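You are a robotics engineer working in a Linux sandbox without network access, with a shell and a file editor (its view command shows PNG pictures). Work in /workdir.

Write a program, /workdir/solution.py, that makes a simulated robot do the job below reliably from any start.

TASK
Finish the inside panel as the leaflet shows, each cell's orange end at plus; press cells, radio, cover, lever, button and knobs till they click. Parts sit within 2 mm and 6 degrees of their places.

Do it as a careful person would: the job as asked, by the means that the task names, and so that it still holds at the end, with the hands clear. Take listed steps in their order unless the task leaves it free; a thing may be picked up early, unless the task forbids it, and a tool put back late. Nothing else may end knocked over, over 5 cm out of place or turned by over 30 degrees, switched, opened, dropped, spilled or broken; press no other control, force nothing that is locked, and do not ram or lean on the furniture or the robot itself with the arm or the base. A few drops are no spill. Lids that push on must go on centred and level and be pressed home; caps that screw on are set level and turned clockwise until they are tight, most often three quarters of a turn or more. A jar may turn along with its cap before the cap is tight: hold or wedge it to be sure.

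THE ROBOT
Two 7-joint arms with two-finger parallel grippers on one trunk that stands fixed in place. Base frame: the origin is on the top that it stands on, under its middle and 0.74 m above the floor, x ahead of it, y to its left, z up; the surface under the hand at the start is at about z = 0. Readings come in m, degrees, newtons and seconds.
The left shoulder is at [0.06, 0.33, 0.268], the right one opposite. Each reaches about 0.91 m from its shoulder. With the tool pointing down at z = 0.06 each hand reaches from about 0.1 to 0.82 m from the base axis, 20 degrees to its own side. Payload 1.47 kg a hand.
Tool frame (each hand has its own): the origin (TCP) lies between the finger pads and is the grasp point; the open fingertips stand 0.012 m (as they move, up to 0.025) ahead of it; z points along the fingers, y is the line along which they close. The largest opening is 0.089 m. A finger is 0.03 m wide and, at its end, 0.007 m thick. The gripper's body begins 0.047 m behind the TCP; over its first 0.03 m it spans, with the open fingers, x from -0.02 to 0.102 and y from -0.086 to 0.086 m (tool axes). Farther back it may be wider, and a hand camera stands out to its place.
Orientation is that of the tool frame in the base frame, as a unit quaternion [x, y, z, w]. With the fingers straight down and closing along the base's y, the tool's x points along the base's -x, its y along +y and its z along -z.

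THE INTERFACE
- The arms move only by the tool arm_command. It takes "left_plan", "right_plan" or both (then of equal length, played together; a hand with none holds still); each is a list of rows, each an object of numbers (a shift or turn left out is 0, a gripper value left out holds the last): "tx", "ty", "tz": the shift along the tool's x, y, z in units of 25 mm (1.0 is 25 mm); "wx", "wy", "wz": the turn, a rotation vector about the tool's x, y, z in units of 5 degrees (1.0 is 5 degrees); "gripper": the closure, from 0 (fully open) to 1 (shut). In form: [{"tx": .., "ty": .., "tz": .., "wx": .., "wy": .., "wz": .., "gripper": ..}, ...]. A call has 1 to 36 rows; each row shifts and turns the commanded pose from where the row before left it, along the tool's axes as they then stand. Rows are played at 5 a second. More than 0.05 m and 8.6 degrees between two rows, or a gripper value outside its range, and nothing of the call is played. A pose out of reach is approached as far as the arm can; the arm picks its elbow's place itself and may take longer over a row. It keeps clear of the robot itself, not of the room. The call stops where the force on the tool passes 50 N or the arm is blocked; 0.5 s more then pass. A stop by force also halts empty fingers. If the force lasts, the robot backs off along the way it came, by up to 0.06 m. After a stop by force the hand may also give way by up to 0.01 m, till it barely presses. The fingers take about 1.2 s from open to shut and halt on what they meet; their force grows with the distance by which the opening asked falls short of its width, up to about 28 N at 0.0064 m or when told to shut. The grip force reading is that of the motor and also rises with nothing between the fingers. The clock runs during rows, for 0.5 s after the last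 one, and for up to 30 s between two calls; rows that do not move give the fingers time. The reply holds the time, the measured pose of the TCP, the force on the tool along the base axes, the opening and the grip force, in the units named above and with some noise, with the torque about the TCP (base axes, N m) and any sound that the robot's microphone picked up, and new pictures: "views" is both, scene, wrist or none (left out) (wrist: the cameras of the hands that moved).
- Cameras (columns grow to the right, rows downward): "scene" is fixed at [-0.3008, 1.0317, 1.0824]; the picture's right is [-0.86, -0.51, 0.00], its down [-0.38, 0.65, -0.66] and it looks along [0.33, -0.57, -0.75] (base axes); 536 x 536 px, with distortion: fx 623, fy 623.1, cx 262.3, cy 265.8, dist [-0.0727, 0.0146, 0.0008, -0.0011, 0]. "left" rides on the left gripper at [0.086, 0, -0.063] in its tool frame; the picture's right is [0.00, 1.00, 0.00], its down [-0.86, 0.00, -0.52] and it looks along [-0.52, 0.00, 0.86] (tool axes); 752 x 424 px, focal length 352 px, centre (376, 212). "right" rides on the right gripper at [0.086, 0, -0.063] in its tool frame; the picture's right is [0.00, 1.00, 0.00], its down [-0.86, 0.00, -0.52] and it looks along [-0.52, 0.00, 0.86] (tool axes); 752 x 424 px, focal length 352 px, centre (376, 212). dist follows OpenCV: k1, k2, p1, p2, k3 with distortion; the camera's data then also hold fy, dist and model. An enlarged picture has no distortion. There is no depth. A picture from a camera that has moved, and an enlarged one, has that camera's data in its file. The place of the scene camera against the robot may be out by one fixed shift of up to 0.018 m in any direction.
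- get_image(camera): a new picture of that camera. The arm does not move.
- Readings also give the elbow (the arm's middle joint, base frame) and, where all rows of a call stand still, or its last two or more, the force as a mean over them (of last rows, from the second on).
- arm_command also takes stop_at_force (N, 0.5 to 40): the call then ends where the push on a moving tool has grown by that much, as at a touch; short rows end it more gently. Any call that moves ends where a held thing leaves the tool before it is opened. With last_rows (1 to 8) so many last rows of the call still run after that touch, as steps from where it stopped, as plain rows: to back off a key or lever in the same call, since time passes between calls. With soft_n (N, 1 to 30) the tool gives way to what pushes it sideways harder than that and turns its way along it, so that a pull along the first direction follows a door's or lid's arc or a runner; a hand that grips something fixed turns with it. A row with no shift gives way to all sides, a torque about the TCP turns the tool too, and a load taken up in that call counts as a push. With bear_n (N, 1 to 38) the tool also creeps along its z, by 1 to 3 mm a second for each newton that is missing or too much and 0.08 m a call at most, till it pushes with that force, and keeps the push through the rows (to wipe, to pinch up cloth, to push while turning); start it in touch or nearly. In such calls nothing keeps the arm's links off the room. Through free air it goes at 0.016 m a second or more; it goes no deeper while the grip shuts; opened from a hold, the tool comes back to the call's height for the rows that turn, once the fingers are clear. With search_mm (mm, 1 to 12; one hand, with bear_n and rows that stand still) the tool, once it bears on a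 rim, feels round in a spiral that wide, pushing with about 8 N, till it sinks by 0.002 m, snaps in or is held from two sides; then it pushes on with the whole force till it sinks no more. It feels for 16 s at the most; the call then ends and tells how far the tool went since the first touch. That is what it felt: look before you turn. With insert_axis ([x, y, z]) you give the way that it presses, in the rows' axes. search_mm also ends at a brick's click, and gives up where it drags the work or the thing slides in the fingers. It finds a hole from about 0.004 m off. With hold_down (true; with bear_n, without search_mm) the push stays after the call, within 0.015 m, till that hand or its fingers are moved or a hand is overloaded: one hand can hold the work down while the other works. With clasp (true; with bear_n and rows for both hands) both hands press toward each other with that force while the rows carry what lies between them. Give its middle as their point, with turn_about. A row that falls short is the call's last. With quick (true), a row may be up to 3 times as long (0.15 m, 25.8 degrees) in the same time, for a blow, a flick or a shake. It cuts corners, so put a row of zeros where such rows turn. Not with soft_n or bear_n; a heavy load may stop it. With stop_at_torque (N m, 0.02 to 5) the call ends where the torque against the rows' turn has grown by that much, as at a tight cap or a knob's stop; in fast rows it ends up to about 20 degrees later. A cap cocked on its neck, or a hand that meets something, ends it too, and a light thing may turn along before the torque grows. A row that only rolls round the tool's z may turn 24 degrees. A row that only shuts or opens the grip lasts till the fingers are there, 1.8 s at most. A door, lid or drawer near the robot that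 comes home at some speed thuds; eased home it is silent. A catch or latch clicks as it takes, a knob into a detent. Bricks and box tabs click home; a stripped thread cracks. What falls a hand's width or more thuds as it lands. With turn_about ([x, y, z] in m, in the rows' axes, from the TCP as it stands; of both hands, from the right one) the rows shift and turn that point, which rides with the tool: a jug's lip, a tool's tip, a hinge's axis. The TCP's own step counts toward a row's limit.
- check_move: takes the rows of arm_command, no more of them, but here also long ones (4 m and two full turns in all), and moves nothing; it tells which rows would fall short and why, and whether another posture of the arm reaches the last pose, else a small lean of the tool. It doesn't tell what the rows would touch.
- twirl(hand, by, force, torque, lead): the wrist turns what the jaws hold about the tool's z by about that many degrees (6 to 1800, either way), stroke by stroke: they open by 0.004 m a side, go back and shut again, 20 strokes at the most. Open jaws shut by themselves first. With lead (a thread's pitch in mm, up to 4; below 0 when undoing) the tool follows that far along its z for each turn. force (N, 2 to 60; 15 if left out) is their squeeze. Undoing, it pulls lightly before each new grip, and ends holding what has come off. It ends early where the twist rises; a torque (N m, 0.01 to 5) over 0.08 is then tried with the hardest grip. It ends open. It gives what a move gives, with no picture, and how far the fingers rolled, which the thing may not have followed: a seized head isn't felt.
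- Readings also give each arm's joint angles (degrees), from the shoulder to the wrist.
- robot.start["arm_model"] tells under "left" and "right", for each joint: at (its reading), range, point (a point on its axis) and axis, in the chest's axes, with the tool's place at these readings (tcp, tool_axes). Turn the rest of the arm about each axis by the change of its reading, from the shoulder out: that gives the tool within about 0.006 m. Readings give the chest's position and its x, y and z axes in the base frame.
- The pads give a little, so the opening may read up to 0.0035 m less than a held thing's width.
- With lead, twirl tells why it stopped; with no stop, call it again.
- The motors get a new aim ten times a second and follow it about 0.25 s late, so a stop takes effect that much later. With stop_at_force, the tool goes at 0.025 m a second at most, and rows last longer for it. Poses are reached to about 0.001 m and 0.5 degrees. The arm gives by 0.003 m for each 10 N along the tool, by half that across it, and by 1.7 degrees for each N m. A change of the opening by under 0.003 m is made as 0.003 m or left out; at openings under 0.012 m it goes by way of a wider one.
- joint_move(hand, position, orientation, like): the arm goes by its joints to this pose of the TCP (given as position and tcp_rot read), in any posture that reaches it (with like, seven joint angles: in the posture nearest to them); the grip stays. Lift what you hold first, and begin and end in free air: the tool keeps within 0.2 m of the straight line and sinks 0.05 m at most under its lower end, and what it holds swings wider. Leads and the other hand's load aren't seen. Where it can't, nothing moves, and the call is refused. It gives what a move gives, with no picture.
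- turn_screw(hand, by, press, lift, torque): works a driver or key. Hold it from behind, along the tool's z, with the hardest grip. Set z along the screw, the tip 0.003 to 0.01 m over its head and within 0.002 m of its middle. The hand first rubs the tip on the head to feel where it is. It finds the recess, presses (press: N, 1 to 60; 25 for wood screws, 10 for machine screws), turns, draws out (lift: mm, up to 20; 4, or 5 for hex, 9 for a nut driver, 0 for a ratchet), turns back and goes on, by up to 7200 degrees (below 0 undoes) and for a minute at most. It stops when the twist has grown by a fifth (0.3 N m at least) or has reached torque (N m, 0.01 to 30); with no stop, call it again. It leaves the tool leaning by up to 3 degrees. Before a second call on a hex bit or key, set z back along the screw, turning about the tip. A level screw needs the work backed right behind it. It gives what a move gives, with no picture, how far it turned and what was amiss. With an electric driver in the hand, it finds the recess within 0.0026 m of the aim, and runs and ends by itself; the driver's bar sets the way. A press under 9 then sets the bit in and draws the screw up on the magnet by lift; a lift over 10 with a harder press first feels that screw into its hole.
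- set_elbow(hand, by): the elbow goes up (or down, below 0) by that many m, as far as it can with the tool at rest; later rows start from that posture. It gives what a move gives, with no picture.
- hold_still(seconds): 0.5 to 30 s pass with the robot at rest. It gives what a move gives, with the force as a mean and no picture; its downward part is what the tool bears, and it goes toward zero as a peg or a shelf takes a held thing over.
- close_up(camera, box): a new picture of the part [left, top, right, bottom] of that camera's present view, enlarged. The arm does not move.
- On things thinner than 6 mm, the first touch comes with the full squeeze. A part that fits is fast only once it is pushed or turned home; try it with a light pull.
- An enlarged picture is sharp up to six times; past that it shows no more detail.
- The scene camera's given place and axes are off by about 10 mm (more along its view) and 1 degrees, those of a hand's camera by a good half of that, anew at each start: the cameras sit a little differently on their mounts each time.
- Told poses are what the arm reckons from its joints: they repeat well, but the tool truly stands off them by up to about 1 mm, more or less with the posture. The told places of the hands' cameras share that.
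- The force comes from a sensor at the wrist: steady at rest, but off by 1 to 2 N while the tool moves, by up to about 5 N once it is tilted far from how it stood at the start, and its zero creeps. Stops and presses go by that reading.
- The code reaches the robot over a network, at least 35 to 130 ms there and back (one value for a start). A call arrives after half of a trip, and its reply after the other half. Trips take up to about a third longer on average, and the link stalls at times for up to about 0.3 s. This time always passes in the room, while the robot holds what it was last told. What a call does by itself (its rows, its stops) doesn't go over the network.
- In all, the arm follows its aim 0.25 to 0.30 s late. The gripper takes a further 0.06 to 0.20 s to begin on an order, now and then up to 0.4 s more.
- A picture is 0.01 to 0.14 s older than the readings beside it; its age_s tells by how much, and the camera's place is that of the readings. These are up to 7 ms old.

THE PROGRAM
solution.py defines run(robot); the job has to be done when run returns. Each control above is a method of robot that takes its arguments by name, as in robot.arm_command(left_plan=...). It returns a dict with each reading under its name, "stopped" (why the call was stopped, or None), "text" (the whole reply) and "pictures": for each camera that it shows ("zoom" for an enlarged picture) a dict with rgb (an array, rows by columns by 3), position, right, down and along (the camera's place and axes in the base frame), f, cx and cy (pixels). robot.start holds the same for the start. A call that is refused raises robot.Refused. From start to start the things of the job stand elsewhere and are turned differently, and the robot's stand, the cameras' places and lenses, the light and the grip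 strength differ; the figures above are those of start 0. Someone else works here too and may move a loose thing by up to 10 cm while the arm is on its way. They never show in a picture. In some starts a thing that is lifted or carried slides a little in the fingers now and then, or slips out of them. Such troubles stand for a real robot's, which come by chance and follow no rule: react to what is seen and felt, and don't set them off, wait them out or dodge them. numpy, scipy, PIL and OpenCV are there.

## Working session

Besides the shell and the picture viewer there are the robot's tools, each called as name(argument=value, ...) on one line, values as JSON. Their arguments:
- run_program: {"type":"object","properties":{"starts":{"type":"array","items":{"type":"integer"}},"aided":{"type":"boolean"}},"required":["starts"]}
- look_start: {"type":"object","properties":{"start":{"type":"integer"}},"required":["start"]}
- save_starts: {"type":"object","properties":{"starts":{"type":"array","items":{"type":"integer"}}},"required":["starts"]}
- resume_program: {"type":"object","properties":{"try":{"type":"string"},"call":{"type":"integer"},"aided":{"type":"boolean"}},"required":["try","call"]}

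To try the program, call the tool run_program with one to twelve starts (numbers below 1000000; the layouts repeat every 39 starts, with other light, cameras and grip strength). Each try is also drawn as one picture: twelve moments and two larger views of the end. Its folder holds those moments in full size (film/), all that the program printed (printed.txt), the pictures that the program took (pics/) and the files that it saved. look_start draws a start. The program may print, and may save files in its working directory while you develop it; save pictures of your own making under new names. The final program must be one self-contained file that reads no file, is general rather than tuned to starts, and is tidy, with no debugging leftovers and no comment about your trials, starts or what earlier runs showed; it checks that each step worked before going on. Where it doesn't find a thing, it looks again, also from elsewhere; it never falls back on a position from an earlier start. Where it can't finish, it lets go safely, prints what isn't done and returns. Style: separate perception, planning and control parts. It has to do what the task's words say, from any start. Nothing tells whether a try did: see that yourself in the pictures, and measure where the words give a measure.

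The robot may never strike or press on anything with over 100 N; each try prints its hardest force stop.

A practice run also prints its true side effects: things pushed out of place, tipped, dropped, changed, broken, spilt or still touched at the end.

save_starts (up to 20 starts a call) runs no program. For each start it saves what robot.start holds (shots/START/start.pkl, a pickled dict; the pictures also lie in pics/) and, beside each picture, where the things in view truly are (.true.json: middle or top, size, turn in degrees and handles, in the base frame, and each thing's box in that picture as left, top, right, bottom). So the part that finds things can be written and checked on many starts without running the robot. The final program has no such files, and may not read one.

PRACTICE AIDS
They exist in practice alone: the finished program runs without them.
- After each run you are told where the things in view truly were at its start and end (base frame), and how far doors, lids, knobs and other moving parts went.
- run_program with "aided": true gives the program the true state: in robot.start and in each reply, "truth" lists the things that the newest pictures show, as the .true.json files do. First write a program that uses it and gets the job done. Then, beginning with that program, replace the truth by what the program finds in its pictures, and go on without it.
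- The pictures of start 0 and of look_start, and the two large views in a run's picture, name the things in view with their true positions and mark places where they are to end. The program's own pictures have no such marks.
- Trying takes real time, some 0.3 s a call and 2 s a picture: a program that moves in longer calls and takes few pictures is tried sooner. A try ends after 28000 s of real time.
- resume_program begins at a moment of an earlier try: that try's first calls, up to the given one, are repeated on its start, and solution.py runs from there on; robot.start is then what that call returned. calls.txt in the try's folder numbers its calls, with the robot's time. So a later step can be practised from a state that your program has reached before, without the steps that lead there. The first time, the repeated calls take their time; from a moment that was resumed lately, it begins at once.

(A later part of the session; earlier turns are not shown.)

```bash
cd /workdir; cat /tmp/bash_jobs.1000/d053a00de633/rc 2>/dev/null; cat /tmp/p0.txt /tmp/p1.txt | sort -n; wc -l src/*.py
```

```text
0
1
2
3
4 | radi R c16 t0 w28 [344  59] | carr R c20 t30 w58 [ 423 -478] | cell R c17 t20 w14 [ 119 -464] | cell R c28 t29 w14 [ 104 -509] | cell R c19 t30 w14 [  89 -555]
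5 | butt L c22 t0 w21 [185 411]
6 | cell R c20 t20 w14 [ 196 -374] | cell R c23 t20 w14 [ 190 -421]
7 | butt L c26 t15 w21 [101 466]
8
9 | cell R c17 t15 w14 [ 212 -352] | priv L c24 t45 w8 [151 257]
10
11 | butt R c21 t0 w8 [185 241]
12 | cell R c17 t15 w14 [ 215 -321] | cell R c18 t15 w14 [ 200 -367]
13 | cell R c19 t5 w14 [ 223 -473] | cell R c20 t5 w14 [ 197 -513] | priv L c23 t30 w23 [ 41 231]
14 | butt L c18 t15 w21 [196 453]
15 | radi L c16 t0 w28 [315 248]
16
17
18 | radi L c20 t30 w28 [300  -3] | cass L c25 t30 w22 [ 74 215] | butt L c18 t0 w21 [407 540]
19
20 | radi L c18 t30 w28 [ 174 -119]
21
22 | radi R c16 t0 w28 [294 -51] | carr R c21 t30 w58 [ 324 -261] | cell R c18 t0 w14 [ 199 -519]
23 | cell R c19 t20 w14 [ 213 -396]
24 | butt R c19 t15 w21 [158 253] | thum L c37 t45 w8 [169 318]
25 | carr R c16 t15 w58 [ 216 -360] | thum L c17 t39 w8 [334 498]
26 | cell R c16 t20 w14 [ 197 -347] | butt R c19 t15 w21 [166 264]
27
28 | cell R c16 t20 w14 [ 173 -294] | cell R c19 t20 w14 [ 203 -385]
29
31 | radi R c18 t0 w28 [ 360 -207] | carr R c21 t0 w58 [ 335 -430] | cell R c23 t20 w14 [ 128 -437] | cell R c21 t15 w14 [ 117 -484] | cell R c18 t10 w14 [ 106 -531]
   191 src/a_geometry.py
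    57 src/b1_hand.py
   184 src/b2_parts.py
   105 src/b3_arm.py
   121 src/b4_world.py
   191 src/c1_fit.py
   128 src/c2_chart.py
   274 src/c3_parts.py
    67 src/d1_grips.py
   181 src/d2_room.py
   272 src/d3_moves.py
   108 src/e1_rig.py
    57 src/e2_mover.py
   180 src/e3_scout.py
   186 src/e4_fitter.py
    90 src/f_job.py
  2392 total
```

```bash
cd /workdir; cat src/a_geometry.py src/b1_hand.py src/b2_parts.py
```

```text
"""Assembles the inside panel as its leaflet shows.

Lengths are in millimetres and angles in degrees; poses are 4 x 4 matrices.
The parts of this file: geometry, models, perception, planning, control and the job.
"""
import contextlib
import copy
import functools
import itertools
from dataclasses import dataclass, field, replace

import cv2
import numpy as np
from scipy import ndimage
from scipy.sparse.csgraph import dijkstra
from scipy.spatial import ConvexHull
from scipy.spatial.transform import Rotation


# ======================================================================================
# Geometry
# ======================================================================================

X, Y, Z = np.eye(3)


def pose(position=(0, 0, 0), rotation=np.eye(3)):
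    T = np.eye(4)
    T[:3, :3], T[:3, 3] = rotation, position
    return T


def shift(x=0.0, y=0.0, z=0.0):
    return pose((x, y, z))


def turn(axis, angle):
    return pose(rotation=Rotation.from_rotvec(np.asarray(axis) * angle, degrees=True).as_matrix())


def twist(six):
    """The pose for a shift and a rotation vector."""
    return pose(six[:3], Rotation.from_rotvec(six[3:], degrees=True).as_matrix())


def untwist(T):
    return np.r_[T[:3, 3], Rotation.from_matrix(T[:3, :3]).as_rotvec(degrees=True)]


inverse = np.linalg.inv


def carry(T, points):
    """The points as one pose moves them, or as each of several poses does."""
    points = np.asarray(points, float)
    moved = points @ np.swapaxes(T[..., :3, :3], -1, -2)
    return moved + (T[..., :3, 3] if points.ndim == 1 else T[..., None, :3, 3])


def norm(v):
    return np.linalg.norm(v, axis=-1)


def unit(v):
    return v / np.maximum(norm(v), 1e-12)[..., None]


def apart(A, B):
    """Distance and angle between two poses."""
    six = untwist(inverse(A) @ B)
    return norm(six[:3]), norm(six[3:])


def tilt_of(direction):
    """Angle between a direction and straight up."""
    return np.degrees(np.arccos(np.clip(direction[..., 2], -1, 1)))


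def rectangle(x, y, corner=0.0):
    """Outline of a rectangle about the origin, its corners rounded by the given radius."""
    if not corner:
        return np.array([[x, y], [-x, y], [-x, -y], [x, -y]]) / 2
    angles = np.radians([90 * k + a for k in range(4) for a in (0, 30, 60, 90)])
    centres = np.repeat(rectangle(x - 2 * corner, y - 2 * corner), 4, axis=0)
    return centres + corner * np.c_[np.cos(angles), np.sin(angles)]


def circle(diameter, sides=24):
    angles = np.arange(sides) * 2 * np.pi / sides
    return diameter / 2 * np.c_[np.cos(angles), np.sin(angles)]


def at_height(outline, z):
    return np.c_[outline, np.full(len(outline), float(z))]


def loft(*layers):
    """Corners of the convex solid through the given (outline, height) layers."""
    return np.concatenate([at_height(outline, z) for outline, z in layers])


def slab(x, y, low, high, corner=0.0, top=0.0, bottom=0.0, at=(0, 0)):
    """A rectangular solid; top and bottom are the chamfers of its two ends."""
    def outline(inset):
        return rectangle(x - 2 * inset, y - 2 * inset, corner and max(corner - inset, 0.3)) + at
    return loft((outline(bottom), low), (outline(0), low + bottom), (outline(0), high - top), (outline(top), high))


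def disc(diameter, low, high, top=0.0, bottom=0.0, sides=24):
    insets = (bottom, low), (0, low + bottom), (0, high - top), (top, high)
    return loft(*[(circle(diameter - 2 * inset, sides), z) for inset, z in insets])


def block(xs, ys, zs):
    return np.array(np.meshgrid(xs, ys, zs), float).reshape(3, -1).T


def lattice(low, high, pitch):
    """Points that fill a box, its faces included."""
    return block(*[np.linspace(a, b, int(np.ceil((b - a) / pitch)) + 1) for a, b in zip(low, high)])


class Solid:
    """A convex solid with its faces and edges."""

    def __init__(self, corners):
        hull = ConvexHull(corners)
        self.corners = corners[hull.vertices]
        self.planes = np.unique(hull.equations.round(5), axis=0)
        self.edges = []
        for face, neighbours in enumerate(hull.neighbors):
            for k, other in enumerate(neighbours):
                one, two = hull.equations[face, :3], hull.equations[other, :3]
                if other > face and one @ two < 0.9995:
                    self.edges.append((*corners[np.delete(hull.simplices[face], k)], one, two))

    def hides(self, points, eye, skin=0.08):
        """Whether the solid stands between each point and the eye."""
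        height = points @ self.planes[:, :3].T + self.planes[:, 3] + skin
        rate = (eye - points) @ self.planes[:, :3].T
        crossing = -height / np.where(np.abs(rate) < 1e-9, 1e-9, rate)
        enter = np.where(rate <= -1e-9, crossing, 0).max(axis=1)
        leave = np.where(rate > -1e-9, crossing, 1).min(axis=1)
        return enter < leave

    def distance(self, points):
        """A lower bound of the distance to the points, negative inside."""
        return (points @ self.planes[:, :3].T + self.planes[:, 3]).max(axis=-1)

    def roof(self, T, places):
        """Height of the solid's top over each place (x, y) when it stands at T; nothing where it isn't."""
        planes = self.planes @ inverse(T)
        slope = np.where(np.abs(planes[:, 2]) < 1e-4, 1e-4, planes[:, 2])
        level = -(places @ planes[:, :2].T + planes[:, 3]) / slope
        top, bottom = level[..., slope > 0].min(axis=-1), level[..., slope < 0].max(axis=-1)
        return np.where(top >= bottom, top, 0.0)


class Shape:
    """Convex solids and outlines drawn on them, sampled into the edge points that a camera can see."""

    def __init__(self, solids, marks=(), spacing=1.0):
        self.solids, self.spacing = [Solid(corners) for corners in solids], spacing
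        self.corners = np.concatenate([solid.corners for solid in self.solids])
        self.low, self.high = self.corners.min(axis=0), self.corners.max(axis=0)
        self.middle = (self.low + self.high) / 2
        self.radius = norm(self.corners - self.middle).max()
        edges = [(*edge, 0.0) for solid in self.solids for edge in solid.edges]
        for loop, facing in marks:
            edges += [(a, b, facing, facing, 1.5) for a, b in zip(loop, np.roll(loop, -1, axis=0))]
        rows = []
        for a, b, one, two, lift in edges:
            count = int(norm(b - a) / spacing + 0.6)
            rows += [np.r_[a + (b - a) * (k + 0.5) / count, unit(b - a), one, two, lift] for k in range(count)]
        rows = np.array(rows)
        self.points, self.tangents, self.one, self.two, self.lift = np.split(rows, [3, 6, 9, 12], axis=1)
        self.crease = ((self.one * self.two).sum(axis=1) < 0.8) | (self.lift[:, 0] > 0)

    def hides(self, points, eye, skin=0.08):
        return np.any([solid.hides(points, eye, skin) for solid in self.solids], axis=0)

    def distance(self, points):
        return np.min([solid.distance(points) for solid in self.solids], axis=0)

    def seen_from(self, eye):
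        """Indices of the edge points in sight, and which of them lie on the rim of their solid."""
        sight = unit(eye - self.points)
        one, two = (self.one * sight).sum(axis=1) > 0, (self.two * sight).sum(axis=1) > 0
        index = np.flatnonzero(np.where(self.crease, one | two, one ^ two))
        index = index[~self.hides(self.points[index] + self.lift[index] * self.one[index], eye)]
        return index, (one ^ two)[index]
# ======================================================================================
# Models: the hand
# ======================================================================================

FULL_GAP = 88.8
CAMERA = pose((86.2, 0, -62.9), Rotation.from_euler('zy', (90, -31.05), degrees=True).as_matrix())
FOCAL, PICTURE = 351.5, np.array([752, 424])
DOWN = turn(Y, 180)


def tip_reach(gap):
    """How far the fingertips stand ahead of the TCP; the linkage swings them on a circle."""
    return np.sqrt(55.0 ** 2 - (gap / 2 - 9.0) ** 2) - 30.0


@functools.cache
def finger_shape(gap, ends_only=False):
    """Both fingers in the tool frame."""
    tip, solids = tip_reach(gap), []
    for side in (1, -1):
        for plate in (slab(32, 40, 2, 7, corner=4), slab(30, 38, 0, 2, corner=3)):
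            solids.append(np.c_[plate[:, 0], side * (gap / 2 + plate[:, 2]), tip - 20 + plate[:, 1]])
        if not ends_only:
            solids.append(block((-8, 8), side * (gap / 2 + np.array([7, 13.5])), (tip - 50, tip - 7)))
            solids.append(block((-14, 14), side * (gap / 2 + np.array([2, 18])), (tip - 70, tip - 40)))
    return Shape(solids, spacing=0.7)


def hand_boxes(gap, opened):
    """Boxes (low, high) that hold the hand while it opens from one gap to another: the fingers, then the rest."""
    inner, outer, tip = gap / 2, opened / 2, max(tip_reach(gap), tip_reach(opened))
    fingers = np.array([[(-16, inner, tip - 42), (16, outer + 7, tip - 1.2)],
                        [(-13.5, inner, tip - 3), (13.5, outer + 7, tip)],
                        [(-8, inner + 7, tip - 42), (8, outer + 13.5, tip - 6.5)]])
    links = np.array([[(-16, inner, -50), (16, outer + 20, tip - 40)], [(-10, 20, -92), (10, outer + 42, -44)]])
    body = np.array([[(-24, -50, -85), (26, 50, -47)], [(-38, -50, -160), (38, 50, -85)],
                     [(-58, -18, -122), (-38, 18, -84)], [(38, -8, -130), (80, 8, -85)],
                     [(73, -16, -102), (112, 16, -62)]])
    return [np.concatenate([boxes, np.sort(boxes * [1, -1, 1], axis=1), *more])
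            for boxes, more in ((fingers, []), (links, [body]))]


@functools.cache
def hand_skin(gap, opened):
    """Points on the faces of the hand's boxes: those of the fingers, and those of the rest."""
    skins = []
    for boxes, pitch in zip(hand_boxes(gap, opened), (3.0, 12.0)):
        points = [(lattice(low, high, pitch), low, high) for low, high in boxes]
        skins.append(np.concatenate([p[((p == low) | (p == high)).any(axis=1)] for p, low, high in points]))
    return skins


def box_distance(boxes, points):
    """Distance from the nearest of the points (..., n, 3) to the nearest box."""
    points = points[..., None, :]
    outside = np.maximum(np.maximum(boxes[:, 0] - points, points - boxes[:, 1]), 0)
    return np.sqrt((outside ** 2).sum(axis=-1).min(axis=(-1, -2)))
# ======================================================================================
# Models: the parts, the housing and the furniture
#
# A part's frame has its origin at the foot of the axis along which it goes in, and is parallel to the
# housing's frame once the part is home. That lies in the middle of the housing's top, y toward the knobs.
# ======================================================================================

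# Tests on a view's colour: (blue over red, want of green, brightness), all in logarithms.
HUES = {
    'blue': lambda colour: colour[..., 0] > 0.45,
    'red': lambda colour: (colour[..., 0] < -0.6) & (colour[..., 1] > 0.45),
    'yellow': lambda colour: (colour[..., 0] < -0.6) & (colour[..., 1] < 0.45),
}


@dataclass
class Pinch:
    """Two opposite faces that the pads can take: a frame between them with its y across, and their half sizes."""
    frame: np.ndarray
    width: float
    half: tuple
    cost: float = 0.0
    leans: tuple = tuple(range(0, 360, 15))     # the directions from which the fingers may come


def pinch(across, at, width, half, cost=0.0):
    lie = {'x': turn(Z, 90), 'y': np.eye(4), 'z': turn(X, 90)}[across]
    return [Pinch(shift(*at) @ lie, width, half, cost)]


def round_pinches(diameter, low, high, cost=0.0):
    return [Pinch(shift(z=(low + high) / 2) @ turn(Z, angle), diameter, (0, (high - low) / 2), cost)
            for angle in range(0, 180, 15)]


@dataclass
class Badge:
    """A mark that tells the ends of a part apart."""
    points: np.ndarray
    hue: str                    # None for print
    flip: np.ndarray            # turns the part end for end
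    facing: np.ndarray          # the line along which it is seen best


@dataclass(eq=False)
class Kind:
    name: str
    shape: Shape
    pinches: list
    order: int                  # in how many positions about its axis it looks the same
    seats: list                 # where it ends in the housing's frame
    lead: float                 # how far above its seat it first meets its socket
    loose: tuple = (0,)         # how far above its seat the fingers may let it go
    clicks: bool = True
    bite: float = 3.0           # how far the pads must reach onto its faces
    axis: np.ndarray = field(default_factory=lambda: Z)
    hue: str = None
    badge: Badge = None
    base: 'Kind' = None         # the part that forms its socket, where the housing doesn't

    @property
    def turns(self):
        return np.array([turn(self.axis, 360 * k / self.order) for k in range(self.order)])

    def upright(self, T):
        """The same pose with a part that can roll rolled until its z points highest."""
        return T @ turn(X, -np.degrees(np.arctan2(T[2, 1], T[2, 2]))) if self.axis is X else T

    def filling(self):
        points = lattice(self.shape.low + 0.3, self.shape.high - 0.3, max(1.2, self.shape.radius / 22))
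        return points[self.shape.distance(points) < 0]


def mark(outline, z, at=(0, 0)):
    return at_height(outline + at, z), Z


def carrier_shape():
    solids = [slab(58, 90, 0, 3, bottom=0.8)] + [slab(3, 90, 2.8, 20.5, top=0.6, at=(x, 0)) for x in (27.5, -27.5)]
    solids += [slab(24, 3, 2.8, 8.5, top=0.7, at=(0, y + side)) for y in CELL_ROWS for side in (9, -9)]
    return Shape(solids, [mark(rectangle(3, 6.6), 3.3, (-16.5, y)) for y in CELL_ROWS], spacing=0.8)


def knob_kind(name, blade, diameter, shoulder, y, hue=None):
    shape = Shape([slab(blade, 4, 0, 9.5, bottom=0.6), disc(diameter, 9, shoulder, top=1, bottom=0.8),
                   slab(diameter - 0.4, 8.2, shoulder - 0.5, 26, corner=2.2, top=1)], spacing=0.5)
    fin = (0, 0, (shoulder + 25) / 2), (25 - shoulder) / 2
    pinches = (pinch('y', fin[0], 8.2, (diameter / 2 - 2.5, fin[1]))
               + pinch('x', fin[0], diameter - 0.4, (2, fin[1]), cost=3)
               + pinch('y', (0, 0, 5), 4, (blade / 2, 4), cost=2) + pinch('x', (0, 0, 5), blade, (2, 4), cost=2)
               + round_pinches(diameter, 9.8, shoulder - 1, cost=2))
    return Kind(name, shape, pinches, 2, [shift(0, y, -9)], lead=9, loose=(0, 2), hue=hue)


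CELL_ROWS = (32.25, 10.75, -10.75, -32.25)
POCKET, HUB = -110.0, 12.0
LYING = turn(Y, 90)

RADIO = Kind(
    'radio', Shape([slab(28, 10, 0, 25, bottom=0.8)], spacing=0.5),
    pinch('y', (0, 0, 13), 10, (14, 12)) + pinch('x', (0, 0, 13), 28, (5, 12), cost=0.5)
    + pinch('z', (0, 0, 12.5), 25, (13, 4.2), cost=1),
    2, [shift(0, -40, -15)], lead=15, loose=(0, 3), hue='blue',
    badge=Badge(lattice((-9, -2, 25.1), (9, 2, 25.1), 0.4), None, shift(z=25) @ turn(Y, 180), Z))
CARRIER = Kind(
    'carrier', carrier_shape(),
    pinch('x', (0, 0, 10.5), 58, (45, 9.5))
    + pinch('x', (27.5, 0, 14), 3, (45, 6), cost=3) + pinch('x', (-27.5, 0, 14), 3, (45, 6), cost=3),
    1, [shift(0, POCKET, -15)], lead=15, loose=(0, 2, 4), clicks=False,
    badge=Badge(np.concatenate([lattice((16, y - 2, 3.4), (20, y + 2, 3.4), 0.8) for y in CELL_ROWS]
                               + [lattice((26.8, -40, 20.7), (28.2, 40, 20.7), 1.4)]), 'red', turn(Z, 180), Y))
CELL = Kind(
    'cell', Shape([carry(LYING, solid) for solid in (disc(14.26, -25, 10, bottom=0.7), disc(14.26, 10, 24.1, top=0.7),
                                                     disc(5, 21, 25, sides=12))], spacing=0.6),
    [Pinch(turn(X, roll), 14.26, (23.5, 0), abs(roll) / 15, tuple(range(135, 226, 5))) for roll in (0, 15, -15, 30, -30)],
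    24, [shift(0, POCKET + y, -4.9) for y in CELL_ROWS], lead=17, loose=(7, 9, 11, 13), bite=1.2, axis=X,
    hue='yellow', base=CARRIER,
    badge=Badge(carry(LYING, disc(14.5, 13, 22, top=0.1, bottom=0.1)), 'yellow', turn(Z, 180), Y))
COVER = Kind(
    'cover', Shape([slab(66, 100, 0, 9, corner=5, top=1), slab(32, 12, 8.5, 17.7, corner=2, top=0.8)], spacing=0.8),
    pinch('y', (0, 0, 13), 12, (14, 4)) + pinch('x', (0, 0, 13), 32, (4, 4), cost=1)
    + pinch('x', (0, 0, 4), 66, (45, 4), cost=1),
    2, [shift(0, POCKET, 0)], lead=6)
CASSETTE = Kind(
    'cassette', Shape([disc(32, 0, 9.9, top=0.2, bottom=0.5), slab(40, 6, 0, 9.9), disc(22, 9.5, 18, top=1)],
                      [mark(rectangle(10.35, 10.35), 18), mark(rectangle(8.5, 8.5), 17)], spacing=0.5),
    round_pinches(22, 10, 17) + round_pinches(32, 0.5, 9.7, cost=1),
    2, [shift(0, HUB, -10)], lead=10, loose=(0, 3), clicks=False, hue='yellow')
SPINDLE = Kind(
    'spindle', Shape([slab(8, 8, 0, 40, top=0.8, bottom=0.8)], spacing=0.5),
    pinch('x', (0, 0, 20), 8, (4, 19)) + pinch('y', (0, 0, 20), 8, (4, 19)),
    4, [shift(0, HUB, -15)], lead=23, loose=(0, 4), clicks=False, base=CASSETTE)
LEVER = Kind(
    'lever', Shape([disc(24, 0, 22.5, bottom=0.8), slab(35, 94, 22, 31, corner=5, top=1, bottom=1, at=(0, -25))],
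                   [mark(circle(10.4, 12), 31), mark(circle(8.4, 12), 30)], spacing=0.7),
    pinch('x', (0, 0, 26.5), 35, (17, 3.5)) + pinch('x', (0, -42, 26.5), 35, (25, 3.5), cost=0.5)
    + pinch('z', (0, -44, 26.5), 9, (16.5, 27), cost=1) + round_pinches(24, 1, 22, cost=2),
    1, [shift(0, HUB, 8)], lead=17, base=SPINDLE)
BUTTON = Kind(
    'button', Shape([disc(8, 0, 7.5, bottom=0.7, sides=16), disc(21, 6.8, 14.5, top=1.5)], spacing=0.5),
    round_pinches(20.6, 7.2, 13) + round_pinches(8, 0.7, 6.8, cost=1) + pinch('z', (0, 0, 7.25), 14.5, (2.4, 2.4), cost=2),
    24, [shift(0, HUB, 32)], lead=7, base=LEVER)
RED_KNOB = knob_kind('privacy knob', 8, 23, 13, 115.5, 'red')
BLACK_KNOB = knob_kind('thumb knob', 12, 27, 14, 68)

STEPS = (RADIO, CARRIER, CELL, COVER, CASSETTE, SPINDLE, LEVER, BUTTON, RED_KNOB, BLACK_KNOB)


def housing_shape():
    marks = [mark(circle(4.5, 12), 0.5, at) for at in ((26, -53.8), (-26, -53.8), (0, 157.5))]
    marks.append(mark(circle(5, 12), 0, (26, -18)))
    for wider, z in ((2, 0), (0, -1)):
        for across, along, y in ((58.4, 90.4, POCKET), (28.2, 10.2, -40), (12.3, 4.3, 68), (8.3, 4.3, 115.5)):
            marks.append(mark(rectangle(across + wider, along + wider), z, (0, y)))
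        half = circle(32.9 + wider, 32)[1:16:2]
        notch = np.array([40.4 + wider, 6.4 + wider]) / 2
        half[[0, -1], 1] = notch[1]
        half = np.r_[[notch], half, [notch * [-1, 1]]]
        marks.append(mark(np.r_[half, -half], z, (0, HUB)))
    return Shape([slab(70, 335, -26, 0, corner=7.5, top=1, at=(0, -1))], marks, spacing=0.8)


HOUSING = housing_shape()
HOUSING_TOP = 35.0
POCKET_WALLS = Shape([block(xs, ys, (-26, 0)) for xs, ys in (
    ((-35, 35), (POCKET + 45.5, 166.5)), ((-35, 35), (-168.5, POCKET - 45.5)),
    ((-35, -29.5), (-168, 0)), ((29.5, 35), (-168, 0)))], spacing=50)
SUNKEN = shift(z=-0.7)      # walls that hide what lies in the housing must leave the chamfers of its sockets in sight
FIXTURE = Shape([block((-59, 47), (-192, 192), (-35, -22)), block((-42, 42), (-175, 175), (-26, -10))], spacing=4)
HOLDER = (-35, 75, 5)       # where the spindle stands on the parts board
PARTS_BOARD = Shape([slab(140, 220, 0, 5, corner=6), slab(26, 26, 5, 18, at=HOLDER[:2]),
                     slab(22, 18, 5, 15, at=(-35, 15)), slab(22, 18, 5, 15, at=(-35, -45)),
                     slab(7.6, 7.6, 5, 20, at=(35, 73)), slab(20, 9, 5, 27, at=(35, 5)),
                     disc(16, 5, 13, sides=12) + (35, -88, 0)], spacing=2)
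CELL_BOARD = Shape([slab(70, 190, 0, 5, corner=6, top=0.7)] + [slab(28, 3, 4.8, 10.5, top=0.8, at=(0, 48 * k + side))
                                                      for k in (-1.5, -0.5, 0.5, 1.5) for side in (9, -9)], spacing=2)
BOARDS, BOARD_TOP = (PARTS_BOARD, CELL_BOARD), 5.0
EASEL = Shape([np.r_[block((-96, 97), (-210, 210), (0, 3)), block((55, 97), (-210, 210), (265,))]], spacing=5)
MAST = Shape([disc(106, 0, 55), block((-140, 35), (-35, 35), (50, 90)), block((-140, 73), (-26, 26), (86, 103)),
              loft((circle(44, 8) + (-5, 0), 100), (circle(44, 8) + (-200, 0), 1000))], spacing=20)
ARM_FOOT = Shape([disc(130, 0, 12), disc(96, 0, 200), block((-95, -40), (-30, 30), (0, 55))], spacing=20)
BEHIND = Shape([block((-700, -130), (-1000, 1000), (0, 330))], spacing=200)     # room that the cameras never see
AHEAD = Shape([block((360, 800), (-700, 700), (0, 268))], spacing=200)          # where the easel may stand
```

```bash
cd /workdir; cat src/b3_arm.py src/b4_world.py src/d1_grips.py src/d2_room.py
```

```text
# ======================================================================================
# Models: the arms
# ======================================================================================

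FOLDED = np.array([0, 0, 0, 180, 0, 0, 0.0])

# Chains of balls (x, y, z, radius) round each link of the folded arm, measured from its foot.
LINK_CHAINS = [
    [[(0, 0, 20, 48), (0, 0, 140, 48)], [(-50, 0, 35, 30), (-70, 0, 35, 28)]],
    [[(0, 0, 170, 48), (0, 0, 268, 50), (0, 45, 268, 48)]],
    [[(0, 70, 268, 50), (0, 70, 385, 50), (0, 0, 385, 48)]],
    [[(0, 0, 420, 44), (0, 0, 480, 44), (52, 25, 561, 46), (52, -20, 561, 44)]],
    [[(52, -62, 561, 46), (130, -62, 525, 44), (130, -62, 425, 44), (130, 0, 425, 44)]],
    [[(130, 0, 385, 41), (130, 0, 218, 41)]],
    [[(130, 58, 218, 42), (206, 10, 210, 42), (206, 0, 150, 42)]],
]
# The same for the hand, in the tool frame.
HAND_CHAINS = [
    [(0, 0, -140, 42), (2, 0, -85, 40)], [(2, -35, -72, 32), (2, 35, -72, 32)], [(-42, 0, -103, 28)],
    [(45, 0, -112, 22), (92, 0, -82, 29)],
]


def ball_chain(stations, pitch=24.0):
    stations = np.array(stations, float)
    runs = [np.linspace(a, b, int(norm(b[:3] - a[:3]) / pitch) + 2)[1:] for a, b in zip(stations, stations[1:])]
    return np.concatenate([stations[:1], *runs])


def hand_balls(gap):
    """Balls (x, y, z, radius) that cover the hand, in the tool frame."""
    out, tip = gap / 2, tip_reach(gap)
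    fingers = [(x, side * (out + y), z, radius) for side in (1, -1) for x, y, z, radius in (
        (8, 4, tip - 8, 12), (-8, 4, tip - 8, 12), (0, 6, tip - 26, 19), (0, 12, tip - 48, 21), (0, 22, -62, 24))]
    return np.concatenate([ball_chain(chain) for chain in HAND_CHAINS] + [fingers])


class Arm:
    """Forward and inverse kinematics for many postures at once."""

    def __init__(self, model, chest):
        self.limits = np.array(model['range'], float)
        self.zero = np.array(model['at'], float)
        self.points = carry(chest, np.array(model['point']) * 1000)
        self.axes = unit(np.array(model['axis']) @ chest[:3, :3].T)
        axes = Rotation.from_matrix(np.array(model['tool_axes']).T).as_matrix()
        self.tool_at_zero = chest @ pose(np.array(model['tcp']) * 1000, axes)
        self.foot = self.points[0] * [1, 1, 0]
        self.sense = np.sign(self.axes[0, 2])
        unfold = [inverse(link) @ shift(*self.foot) for link in self.links(FOLDED[None])[0]]
        chains = [(k, ball_chain(chain)) for k, link in enumerate(LINK_CHAINS) for chain in link]
        self.link_of = np.concatenate([[k] * len(balls) for k, balls in chains])
        self.centres = np.concatenate([carry(unfold[k], balls[:, :3]) for k, balls in chains])
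        self.radii = np.concatenate([balls[:, 3] for _, balls in chains])

    def links(self, postures):
        """How each link (the foot first) has moved from the reference posture: (n, 8, 4, 4)."""
        angles = np.radians(postures - self.zero)
        links = np.tile(np.eye(4), (len(postures), 8, 1, 1))
        for k, (axis, point) in enumerate(zip(self.axes, self.points)):
            cross = np.cross(np.eye(3), axis)
            sin, cos = np.sin(angles[:, k, None, None]), np.cos(angles[:, k, None, None])
            joint = links[:, k + 1]
            joint[:, :3, :3] += sin * cross + (1 - cos) * (cross @ cross)
            joint[:, :3, 3] = point - joint[:, :3, :3] @ point
            links[:, k + 1] = links[:, k] @ joint
        return links

    def tool(self, postures):
        return (self.links(np.atleast_2d(postures))[:, 7] @ self.tool_at_zero).reshape(*np.shape(postures)[:-1], 4, 4)

    def balls(self, postures, on_tool):
        """Centres (n, m, 3), radii and link numbers of the balls round the arm and of those on its tool."""
        links = self.links(postures)
        link_of = np.r_[self.link_of, np.full(len(on_tool), 7)]
        centres = np.r_[self.centres, carry(self.tool_at_zero, on_tool[:, :3])]
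        moved = links[:, link_of]
        centres = np.einsum('nmij,mj->nmi', moved[..., :3, :3], centres) + moved[..., :3, 3]
        return centres, np.r_[self.radii, on_tool[:, 3]], link_of

    def solve(self, targets, seeds, rounds=30, relax=0.3):
        """Postures near the seeds for the tool poses, relaxed toward an upright elbow, and whether they reach."""
        q = np.array(seeds, float)
        for count in range(rounds + 1):
            links = self.links(q)
            tools = links[:, 7] @ self.tool_at_zero
            spin = Rotation.from_matrix(targets[..., :3, :3] @ tools[:, :3, :3].transpose(0, 2, 1)).as_rotvec()
            error = np.c_[(targets[..., :3, 3] - tools[:, :3, 3]) / 300, spin]
            if count == rounds:
                return q, (norm(error) < 0.004) & (self.slack(q) > 3)
            axes = np.einsum('nkij,kj->nki', links[:, :7, :3, :3], self.axes)
            points = np.einsum('nkij,kj->nki', links[:, :7, :3, :3], self.points) + links[:, :7, :3, 3]
            columns = np.concatenate([np.cross(axes, tools[:, None, :3, 3] - points) / 300, axes], axis=2)
            rows = columns.transpose(0, 2, 1)
            wish = 3 * (np.clip(q, self.limits[:, 0] + 20, self.limits[:, 1] - 20) - q) - q * [0, 0, 1, 0, 0, 0, 0]
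            wish = np.radians(wish) * relax * (count < rounds - 5)
            effort = np.linalg.solve(rows @ columns + 0.002 * np.eye(6), error[..., None] - rows @ wish[..., None])
            step = np.degrees(wish + (columns @ effort)[..., 0])
            q += step * np.minimum(1, 25 / np.maximum(np.abs(step).max(axis=1, keepdims=True), 1e-9))
            q[:, ::2] = (q[:, ::2] + 180) % 360 - 180
            q[:, 1::2] = np.clip(q[:, 1::2], *self.limits[1::2].T)

    def slack(self, postures):
        """Angle left to the nearest joint limit."""
        return np.minimum(postures - self.limits[:, 0], self.limits[:, 1] - postures).min(axis=-1)
# ======================================================================================
# Models: what is known of the table
# ======================================================================================

@dataclass(eq=False)
class Thing:
    shape: Shape
    pose: np.ndarray
    kind: Kind = None
    seat: np.ndarray = None     # its pose in the housing, once it is home
    leaning: bool = False

    @property
    def middle(self):
        return carry(self.pose, self.shape.middle)

    @property
    def solids(self):
        """What it takes up; the housing's pocket is free."""
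        return (POCKET_WALLS if self.shape is HOUSING else self.shape).solids

    @property
    def corners(self):
        return carry(self.pose, self.shape.corners)


class Patch(Thing):
    """Something on the table that isn't yet known: its size, and the share of it that has each hue."""

    def __init__(self, T, size, hues):
        super().__init__(Shape([slab(*size, 0, 32)], spacing=10), T)
        self.size, self.hues = np.sort(size), hues
        self.suspect = None     # the kind of part that it is thought to be
        self.stray = False      # whether that part has fallen or been moved, so that it may lie anyhow
        self.looks = []         # the directions from which it has been looked at
        self.toward = np.zeros(2)       # the line along which to look next
        self.views = []

    @classmethod
    def of(cls, kind, T, level=0.0):
        """The patch that a part at this pose would make."""
        place, size, angle = cv2.minAreaRect(carry(T, kind.shape.corners)[:, :2].astype(np.float32))
        patch = cls(shift(*place, level) @ turn(Z, angle), np.maximum(size, 25), {})
        patch.suspect = kind
        return patch

    def misfit(self, kind):
        """How unlikely it is to be a part of this kind."""
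        if self.suspect:
            return -1.0 if kind is self.suspect else 9.0
        size = np.sort(kind.shape.high - kind.shape.low)[1:]
        return norm(np.log((self.size + 4) / (size + 4))) * 3 + sum(
            abs(min(share * 4, 1) - (hue == kind.hue)) for hue, share in self.hues.items())


@dataclass(eq=False)
class Load:
    """A part in the fingers, with its pose in the tool's frame."""
    kind: Kind
    in_tool: np.ndarray
    width: float
    sound: bool = True          # whether it is still held by the faces by which it was taken


class World:
    def __init__(self, start):
        chest = pose(np.array(start['chest position']) * 1000, np.array(start['chest axes']).T)
        self.arms = {hand: Arm(start['arm_model'][hand], chest) for hand in ('left', 'right')}
        self.things = [Thing(MAST, np.eye(4))] + [Thing(ARM_FOOT, shift(*arm.foot)) for arm in self.arms.values()]
        self.table = None
        self.postures, self.gaps, self.loads = {}, {}, {hand: None for hand in self.arms}

    def besides(self, *things):
        return [thing for thing in self.things if thing not in things]

    def with_shape(self, shape):
        return next((thing for thing in self.things if thing.shape is shape), None)

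    @property
    def housing(self):
        return self.with_shape(HOUSING)

    @property
    def patches(self):
        return [thing for thing in self.things if isinstance(thing, Patch)]

    @property
    def furniture(self):
        return [thing for thing in self.besides(*self.patches) if not thing.kind]

    def loose(self, *kinds):
        return [thing for thing in self.things if thing.kind in kinds and thing.seat is None]

    def home(self, *kinds):
        return [thing for thing in self.things if thing.kind in kinds and thing.seat is not None]

    def free_seats(self, kind):
        return [seat for seat in kind.seats if all(apart(seat, thing.seat)[0] > 8 for thing in self.home(kind))]

    def level_at(self, places):
        """Height of the mat, board, fixture or housing at each place (x, y)."""
        return np.max([thing.shape.solids[0].roof(thing.pose, places) for thing in self.things
                       if thing.shape in (*BOARDS, FIXTURE, HOUSING)], axis=0, initial=0)

    def ground_under(self, points, slack=1.5):
        """Heights of the known things under each point, and at four places just beside it: (5, n)."""
        places = points[:, :2] + np.r_[[(0, 0)], circle(2 * slack, 4)][:, None]
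        near = [thing for thing in self.besides(*self.patches) if thing.shape not in (MAST, ARM_FOOT, EASEL)
                and norm(points - thing.middle).min() < thing.shape.radius + 40]
        return np.max([np.zeros(places.shape[:2])] + [solid.roof(thing.pose, places) for thing in near
                                                      for solid in thing.solids], axis=0)

    def lose(self, kind, T):
        """Notes where a part was last known to be."""
        self.things.append(Patch.of(kind, T, self.level_at(carry(T, [kind.shape.middle])[:, :2]).item()))
        self.things[-1].stray = True

    def place_housing(self, T):
        """Moves the housing with all that is fixed to it."""
        for thing in [self.housing, self.with_shape(FIXTURE)] + self.home(*STEPS):
            thing.pose = T if thing.seat is None else T @ thing.seat
# ======================================================================================
# Planning: the ways to hold a part
# ======================================================================================

@dataclass(eq=False)
class Grip:
    tool: np.ndarray            # the tool's pose in the part's frame
    width: float
    cost: float = 0.0


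def grips_on(pinch, body, hub, bite):
    """Every way in which the pads cover enough of the pinch's faces while the hand stays off the body."""
    faces = lattice((-pinch.half[0], 0, -pinch.half[1]), (pinch.half[0], 0, pinch.half[1]), 1.5)
    body, hub = carry(inverse(pinch.frame), body), carry(inverse(pinch.frame), hub)
    beside = np.abs(body[:, 1]) - pinch.width / 2
    for angle in pinch.leans:
        lean = turn(Y, angle)
        face, solid = faces @ lean[:3, :3], body @ lean[:3, :3]
        side = np.abs(face[:, 0]).max() + 16
        asides = [sign * (side - inside) for inside in (7, 12, 20, 32) for sign in (1, -1) if side > inside + 4]
        for aside in [0.0] + asides:
            inset = 15 - np.abs(face[:, 0] - aside)
            under = np.abs(solid[:, 0] - aside) < 17
            in_plate, in_bar = under & (beside > 0.3) & (beside < 11), under & (beside > 7) & (beside < 18)
            deepest = min(solid[in_plate, 2].min(initial=99) - 0.8, solid[in_bar, 2].min(initial=99) + 5,
                          solid[:, 2].min() + 45)
            if inset.max() < 2:
                continue
            first = face[inset >= 2, 2].min()
            for tip in np.unique(np.minimum(first + bite + np.array([0, 1.2, 2.5, 4, 6, 9, 13, 19]), deepest)):
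                covered = np.minimum(inset + 1, tip - face[:, 2])
                patch = face[covered >= 0.25 * bite]
                if covered.max() < bite - 0.1 or (span := norm(np.ptp(patch, axis=0))) < 2:
                    continue
                arm = norm((patch.mean(axis=0) - hub @ lean[:3, :3])[[0, 2]])
                cost = 4 * bite / min(covered.max(), 3 * bite) + 8 / min(span, 20) + 0.06 * (arm + abs(aside))
                tool = pinch.frame @ lean @ shift(aside, 0, tip - tip_reach(pinch.width))
                yield Grip(tool, pinch.width, pinch.cost + cost)
                yield Grip(tool @ turn(Z, 180), pinch.width, pinch.cost + cost)


@functools.cache
def grips_of(kind):
    body = np.r_[kind.filling, kind.shape.points[::3]]
    hub = kind.axis * (kind.filling.mean(axis=0) @ kind.axis)
    grips = (grip for pinch in kind.pinches for grip in grips_on(pinch, body, hub, kind.bite))
    return sorted(grips, key=lambda grip: grip.cost)


def wider(width, by):
    return min(width + by, FULL_GAP)


def side_by_side(giving, taking):
    """Whether a second hand can come and take the part with its grip, and the first one leave."""
    between = inverse(giving.tool) @ taking.tool
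    givers = hand_boxes(giving.width, wider(giving.width, 8))
    fingers, rest = hand_skin(taking.width, wider(taking.width, 8))
    for step, backs in ((23, [(0, 0)]), (2, [(0, 0), (0, 15), (0, 40), (15, 0), (40, 0)])):
        for giver_back, taker_back in backs:
            T = shift(z=giver_back) @ between @ shift(z=-taker_back)
            near, far = carry(T, fingers[::step]), carry(T, rest[::step])
            if (box_distance(givers[0], near) < 3 or box_distance(givers[1], near) < 8
                    or box_distance(givers[0], far) < 8 or box_distance(givers[1], far) < 20):
                return False
    return True
# ======================================================================================
# Planning: free room for the hands and ways for the arms
# ======================================================================================

OTHER = {'left': 'right', 'right': 'left'}
SIDE = {'left': 1, 'right': -1}
JOINT_WEIGHTS = np.array([1, 1, 0.8, 0.8, 0.5, 0.5, 0.3])
GUARD = np.array([14, 26, 32, 26, 26, 26, 26, 0])       # the room that the robot itself keeps round each link


class Relief:
    """The heights of the things on the table, one for each square millimetre."""
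    CORNER, SIZE = np.array([-300, -1000]), np.array([1200, 2000])

    def __init__(self, things, finger_room):
        heights = np.zeros(self.SIZE, np.float32)
        for thing in things:
            for solid in thing.solids:
                cells = self.cell(carry(thing.pose, solid.corners))
                (x0, y0), (x1, y1) = cells.min(axis=0), cells.max(axis=0) + 1
                places = np.stack(np.mgrid[x0:x1, y0:y1], axis=-1) + self.CORNER
                heights[x0:x1, y0:y1] = np.maximum(heights[x0:x1, y0:y1], solid.roof(thing.pose, places))
        self.heights = heights
        self.for_fingers = cv2.dilate(heights, np.ones((2 * finger_room + 1,) * 2)) + 0.4
        self.for_body = cv2.dilate(heights, np.ones((13, 13))) + 6

    def cell(self, points):
        return np.clip((points[..., :2] - self.CORNER + 0.5).astype(int), 0, self.SIZE - 1)

    def over(self, heights, points):
        """How far each point lies above the given heights."""
        cells = self.cell(points)
        return points[..., 2] - heights[cells[..., 0], cells[..., 1]]

    def admits(self, tool, gap, opened, back=60):
        """Whether the hand has room at this pose and on its straight way there."""
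        fingers, rest = hand_skin(gap, opened)
        tools = np.array([tool @ shift(z=-way) for way in np.linspace(0, back, 1 if tool[2, 2] < -0.99 else 5)])
        return all(self.over(heights, carry(tools, points)).min() > 0 for heights, points in (
            (self.for_fingers, fingers[::17]), (self.for_body, rest), (self.for_fingers, fingers)))

    def may_admit(self, tools, gaps):
        """A quick first test of many tool poses by their fingertips alone."""
        tips = block((-13.5, 0, 13.5), (-1, 1), (1,)) * np.c_[np.ones(len(gaps)), gaps / 2 + 3, tip_reach(gaps)][:, None]
        return self.over(self.for_fingers, carry(tools, tips)).min(axis=-1) > 0


def hull_planes(thing):
    """The planes of a few simple convex hulls round a thing."""
    hulls = [thing.shape] if thing.kind else thing.shape.solids
    for hull in hulls:
        planes = getattr(hull, 'planes', ())
        if not 0 < len(planes) <= 10:
            planes = np.c_[np.r_[np.eye(3), -np.eye(3)], np.r_[-hull.corners.max(axis=0), hull.corners.min(axis=0)]]
        yield planes @ inverse(thing.pose)


def load_balls(kind, in_tool):
    """Balls round a part in the fingers."""
    centres = carry(in_tool, lattice(kind.shape.low + 3, kind.shape.high - 3, 25))
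    return np.c_[centres, np.full(len(centres), 7)]


class Space:
    """The room of one arm among the things on the table, for one or more postures of the other arm."""

    def __init__(self, arm, on_tool, things, others):
        self.arm, self.on_tool = arm, on_tool
        self.other_centres, radii, links = others
        self.other_radii = radii + GUARD[links]
        things = [thing for thing in things if thing.shape is not ARM_FOOT] + [Thing(BEHIND, np.eye(4))]
        hulls = [planes for thing in things for planes in hull_planes(thing)]
        self.planes = np.concatenate(hulls).astype(np.float32)
        self.firsts = np.cumsum([0] + [len(planes) for planes in hulls[:-1]])

    def clearance(self, postures, hand_too=True):
        """The least free distance for each posture of the other arm and of this; the hand may be left to a relief."""
        centres, radii, links = self.arm.balls(postures, self.on_tool)
        centres = centres.astype(np.float32)
        moving, hand = (links >= 2) & (hand_too | (links < 7)), links == 7
        heights = centres[:, moving] @ self.planes[:, :3].T + self.planes[:, 3]
        world = np.minimum(np.maximum.reduceat(heights, self.firsts, axis=2).min(axis=2), centres[:, moving, 2])
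        least = (world - radii[moving]).min(axis=1)
        for inner, outer, guard in ((links <= 1, links >= 5, 0), (links <= 2, hand, 1), (np.isin(links, (3, 4)), hand, 0)):
            guarded = (radii + guard * GUARD[links])[inner]
            least = np.minimum(least, ball_gap(centres[:, inner], guarded, centres[:, outer], radii[outer]))
        return np.minimum(least, [ball_gap(centres, radii, other[None], self.other_radii) for other in self.other_centres])

    def postures(self, tools):
        """For each tool pose a few postures, shape (n, k, 7), and whether they reach it."""
        arm, tools = self.arm, np.asarray(tools)
        wrists = tools[:, :3, 3] - 200 * tools[:, :3, 2] - arm.foot
        bearing = np.degrees(np.arctan2(wrists[:, 1], wrists[:, 0])) * arm.sense
        styles = np.array([(0, 10, 0, 120, 0, 70, 0), (0, 10, 0, 120, 100, 80, 0), (0, 10, 0, 120, -100, 80, 0),
                           (50, 20, -50, 140, 0, 60, 0), (-50, 20, 50, 140, 0, 60, 0),
                           (20, -20, -20, 150, 150, -60, 0), (-20, -20, 20, 150, -150, -60, 0)])
        seeds = (styles + bearing[:, None, None] * np.eye(7)[0]).reshape(-1, 7)
        targets = np.repeat(tools, len(styles), axis=0)
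        turned = arm.tool(seeds)[:, :3, :3].transpose(0, 2, 1) @ targets[:, :3, :3]
        roll = np.arctan2(turned[:, 1, 0] - turned[:, 0, 1], turned[:, 0, 0] + turned[:, 1, 1])
        seeds[:, 6] = np.degrees(roll) * arm.sense
        postures, reached = arm.solve(targets, seeds)
        return postures.reshape(len(tools), -1, 7), reached.reshape(len(tools), -1)

    def strain(self, postures):
        """How far a posture is from an easy one."""
        return (np.abs(postures[..., 2]) / 60 + np.abs(postures[..., 4]) / 120 + np.clip(25 - postures[..., 5], 0, 40) / 7
                + np.maximum(0, 22 - self.arm.slack(postures)) / 8 + np.maximum(0, 45 - postures[..., 3]) / 15)

    def stands(self, ways, hand_too=False):
        """For each list of tool poses: the postures along it, their cost (infinite where none do), and which
        of the other arm's postures suits them best."""
        ways = np.asarray(ways)
        postures, usable = self.postures(ways[:, 0])
        which = np.nonzero(usable)[0]
        paths, costs, rests = np.zeros((*ways.shape[:2], 7)), np.full(len(ways), np.inf), np.zeros(len(ways), int)
        if not len(which):
            return paths, costs, rests
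        steps, least = [postures[usable]], np.full((len(self.other_centres), len(which)), np.inf)
        for k in range(ways.shape[1]):
            if k:
                step, reached = self.arm.solve(ways[which, k], steps[-1], rounds=10, relax=0)
                least[:, ~reached | (np.abs(step - steps[0]).max(axis=1) > 45)] = 0
                steps.append(step)
            least = np.minimum(least, self.clearance(steps[-1], hand_too))
        steps = np.stack(steps, axis=1)
        tight = np.where(least > 6, np.maximum(0, 30 - least) / 8 + np.arange(len(least))[:, None] / 4, np.inf)
        cost = self.strain(steps).max(axis=1) + tight.min(axis=0)
        for k in np.flatnonzero(cost < np.inf):
            if cost[k] < costs[which[k]]:
                paths[which[k]], costs[which[k]], rests[which[k]] = steps[k], cost[k], tight[:, k].argmin()
        return paths, costs, rests

    def route(self, start, goal, margin=25.0):
        """Postures to pass, by straight lines in the joints, from start to goal; None if no way is found."""
        ends = np.array([start, goal])
        at_ends = self.clearance(ends)[0]

        def free(postures):
            away = np.abs(postures[:, None] - ends) @ JOINT_WEIGHTS
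            return self.clearance(postures)[0] > np.minimum(margin, (at_ends - 2 + away / 2).min(axis=1))

        def open_line(a, b):
            line = np.linspace(a, b, int(np.abs(b - a) @ JOINT_WEIGHTS / 2) + 3)
            places = self.arm.tool(line)[:, :3, 3]
            chord = np.linspace(places[0], places[-1], len(line))
            plain = norm(places - chord).max() < 150 and places[:, 2].min() > places[[0, -1], 2].min() - 35
            return plain and free(line[::6]).all() and free(line).all()

        if open_line(start, goal):
            return [goal]
        random = np.random.default_rng(0)
        shares = np.clip(random.uniform(-0.3, 1.3, (400, 1)), 0, 1)
        scatter = random.uniform(0, 1, (400, 1)) ** 2 * random.normal((0, -25, 0, -15, 0, 15, 0), 30, (400, 7))
        raised, _ = self.arm.solve(np.array([shift(z=z) @ tool for z in (50, 120, 220) for tool in self.arm.tool(ends)]),
                                   np.tile(ends, (3, 1)), relax=0)
        nodes = np.r_[raised, (raised[::2] + raised[1::2]) / 2, start + shares * (goal - start) + scatter]
        nodes = np.r_[ends, nodes[free(nodes) & (self.arm.slack(nodes) > 4) & (nodes[:, 5] > min(15, *ends[:, 5]) - 1)]]
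        lengths, checked = norm((nodes[:, None] - nodes) * JOINT_WEIGHTS) ** 1.1 + 25, set()
        for _ in range(400):
            before = dijkstra(lengths, indices=0, return_predecessors=True)[1]
            path = [1]
            while path[0] > 0:
                path.insert(0, before[path[0]])
            if path[0] < 0:
                break
            for a, b in zip(path, path[1:]):
                if (a, b) not in checked and not open_line(nodes[a], nodes[b]):
                    lengths[a, b] = lengths[b, a] = 0
                    break
                checked.add((a, b))
            else:
                return list(nodes[path[1:]])
        return self.route(start, goal, margin / 2) if margin > 15 else None


def ball_gap(centres, radii, others, other_radii):
    """The least distance between two sets of balls, for each of n pairs of sets."""
    squares = ((centres ** 2).sum(axis=2)[..., None] + (others ** 2).sum(axis=2)[:, None]
               - 2 * centres @ others.transpose(0, 2, 1))
    return (np.sqrt(np.maximum(squares, 0)) - radii[:, None] - other_radii).min(axis=(1, 2))
```

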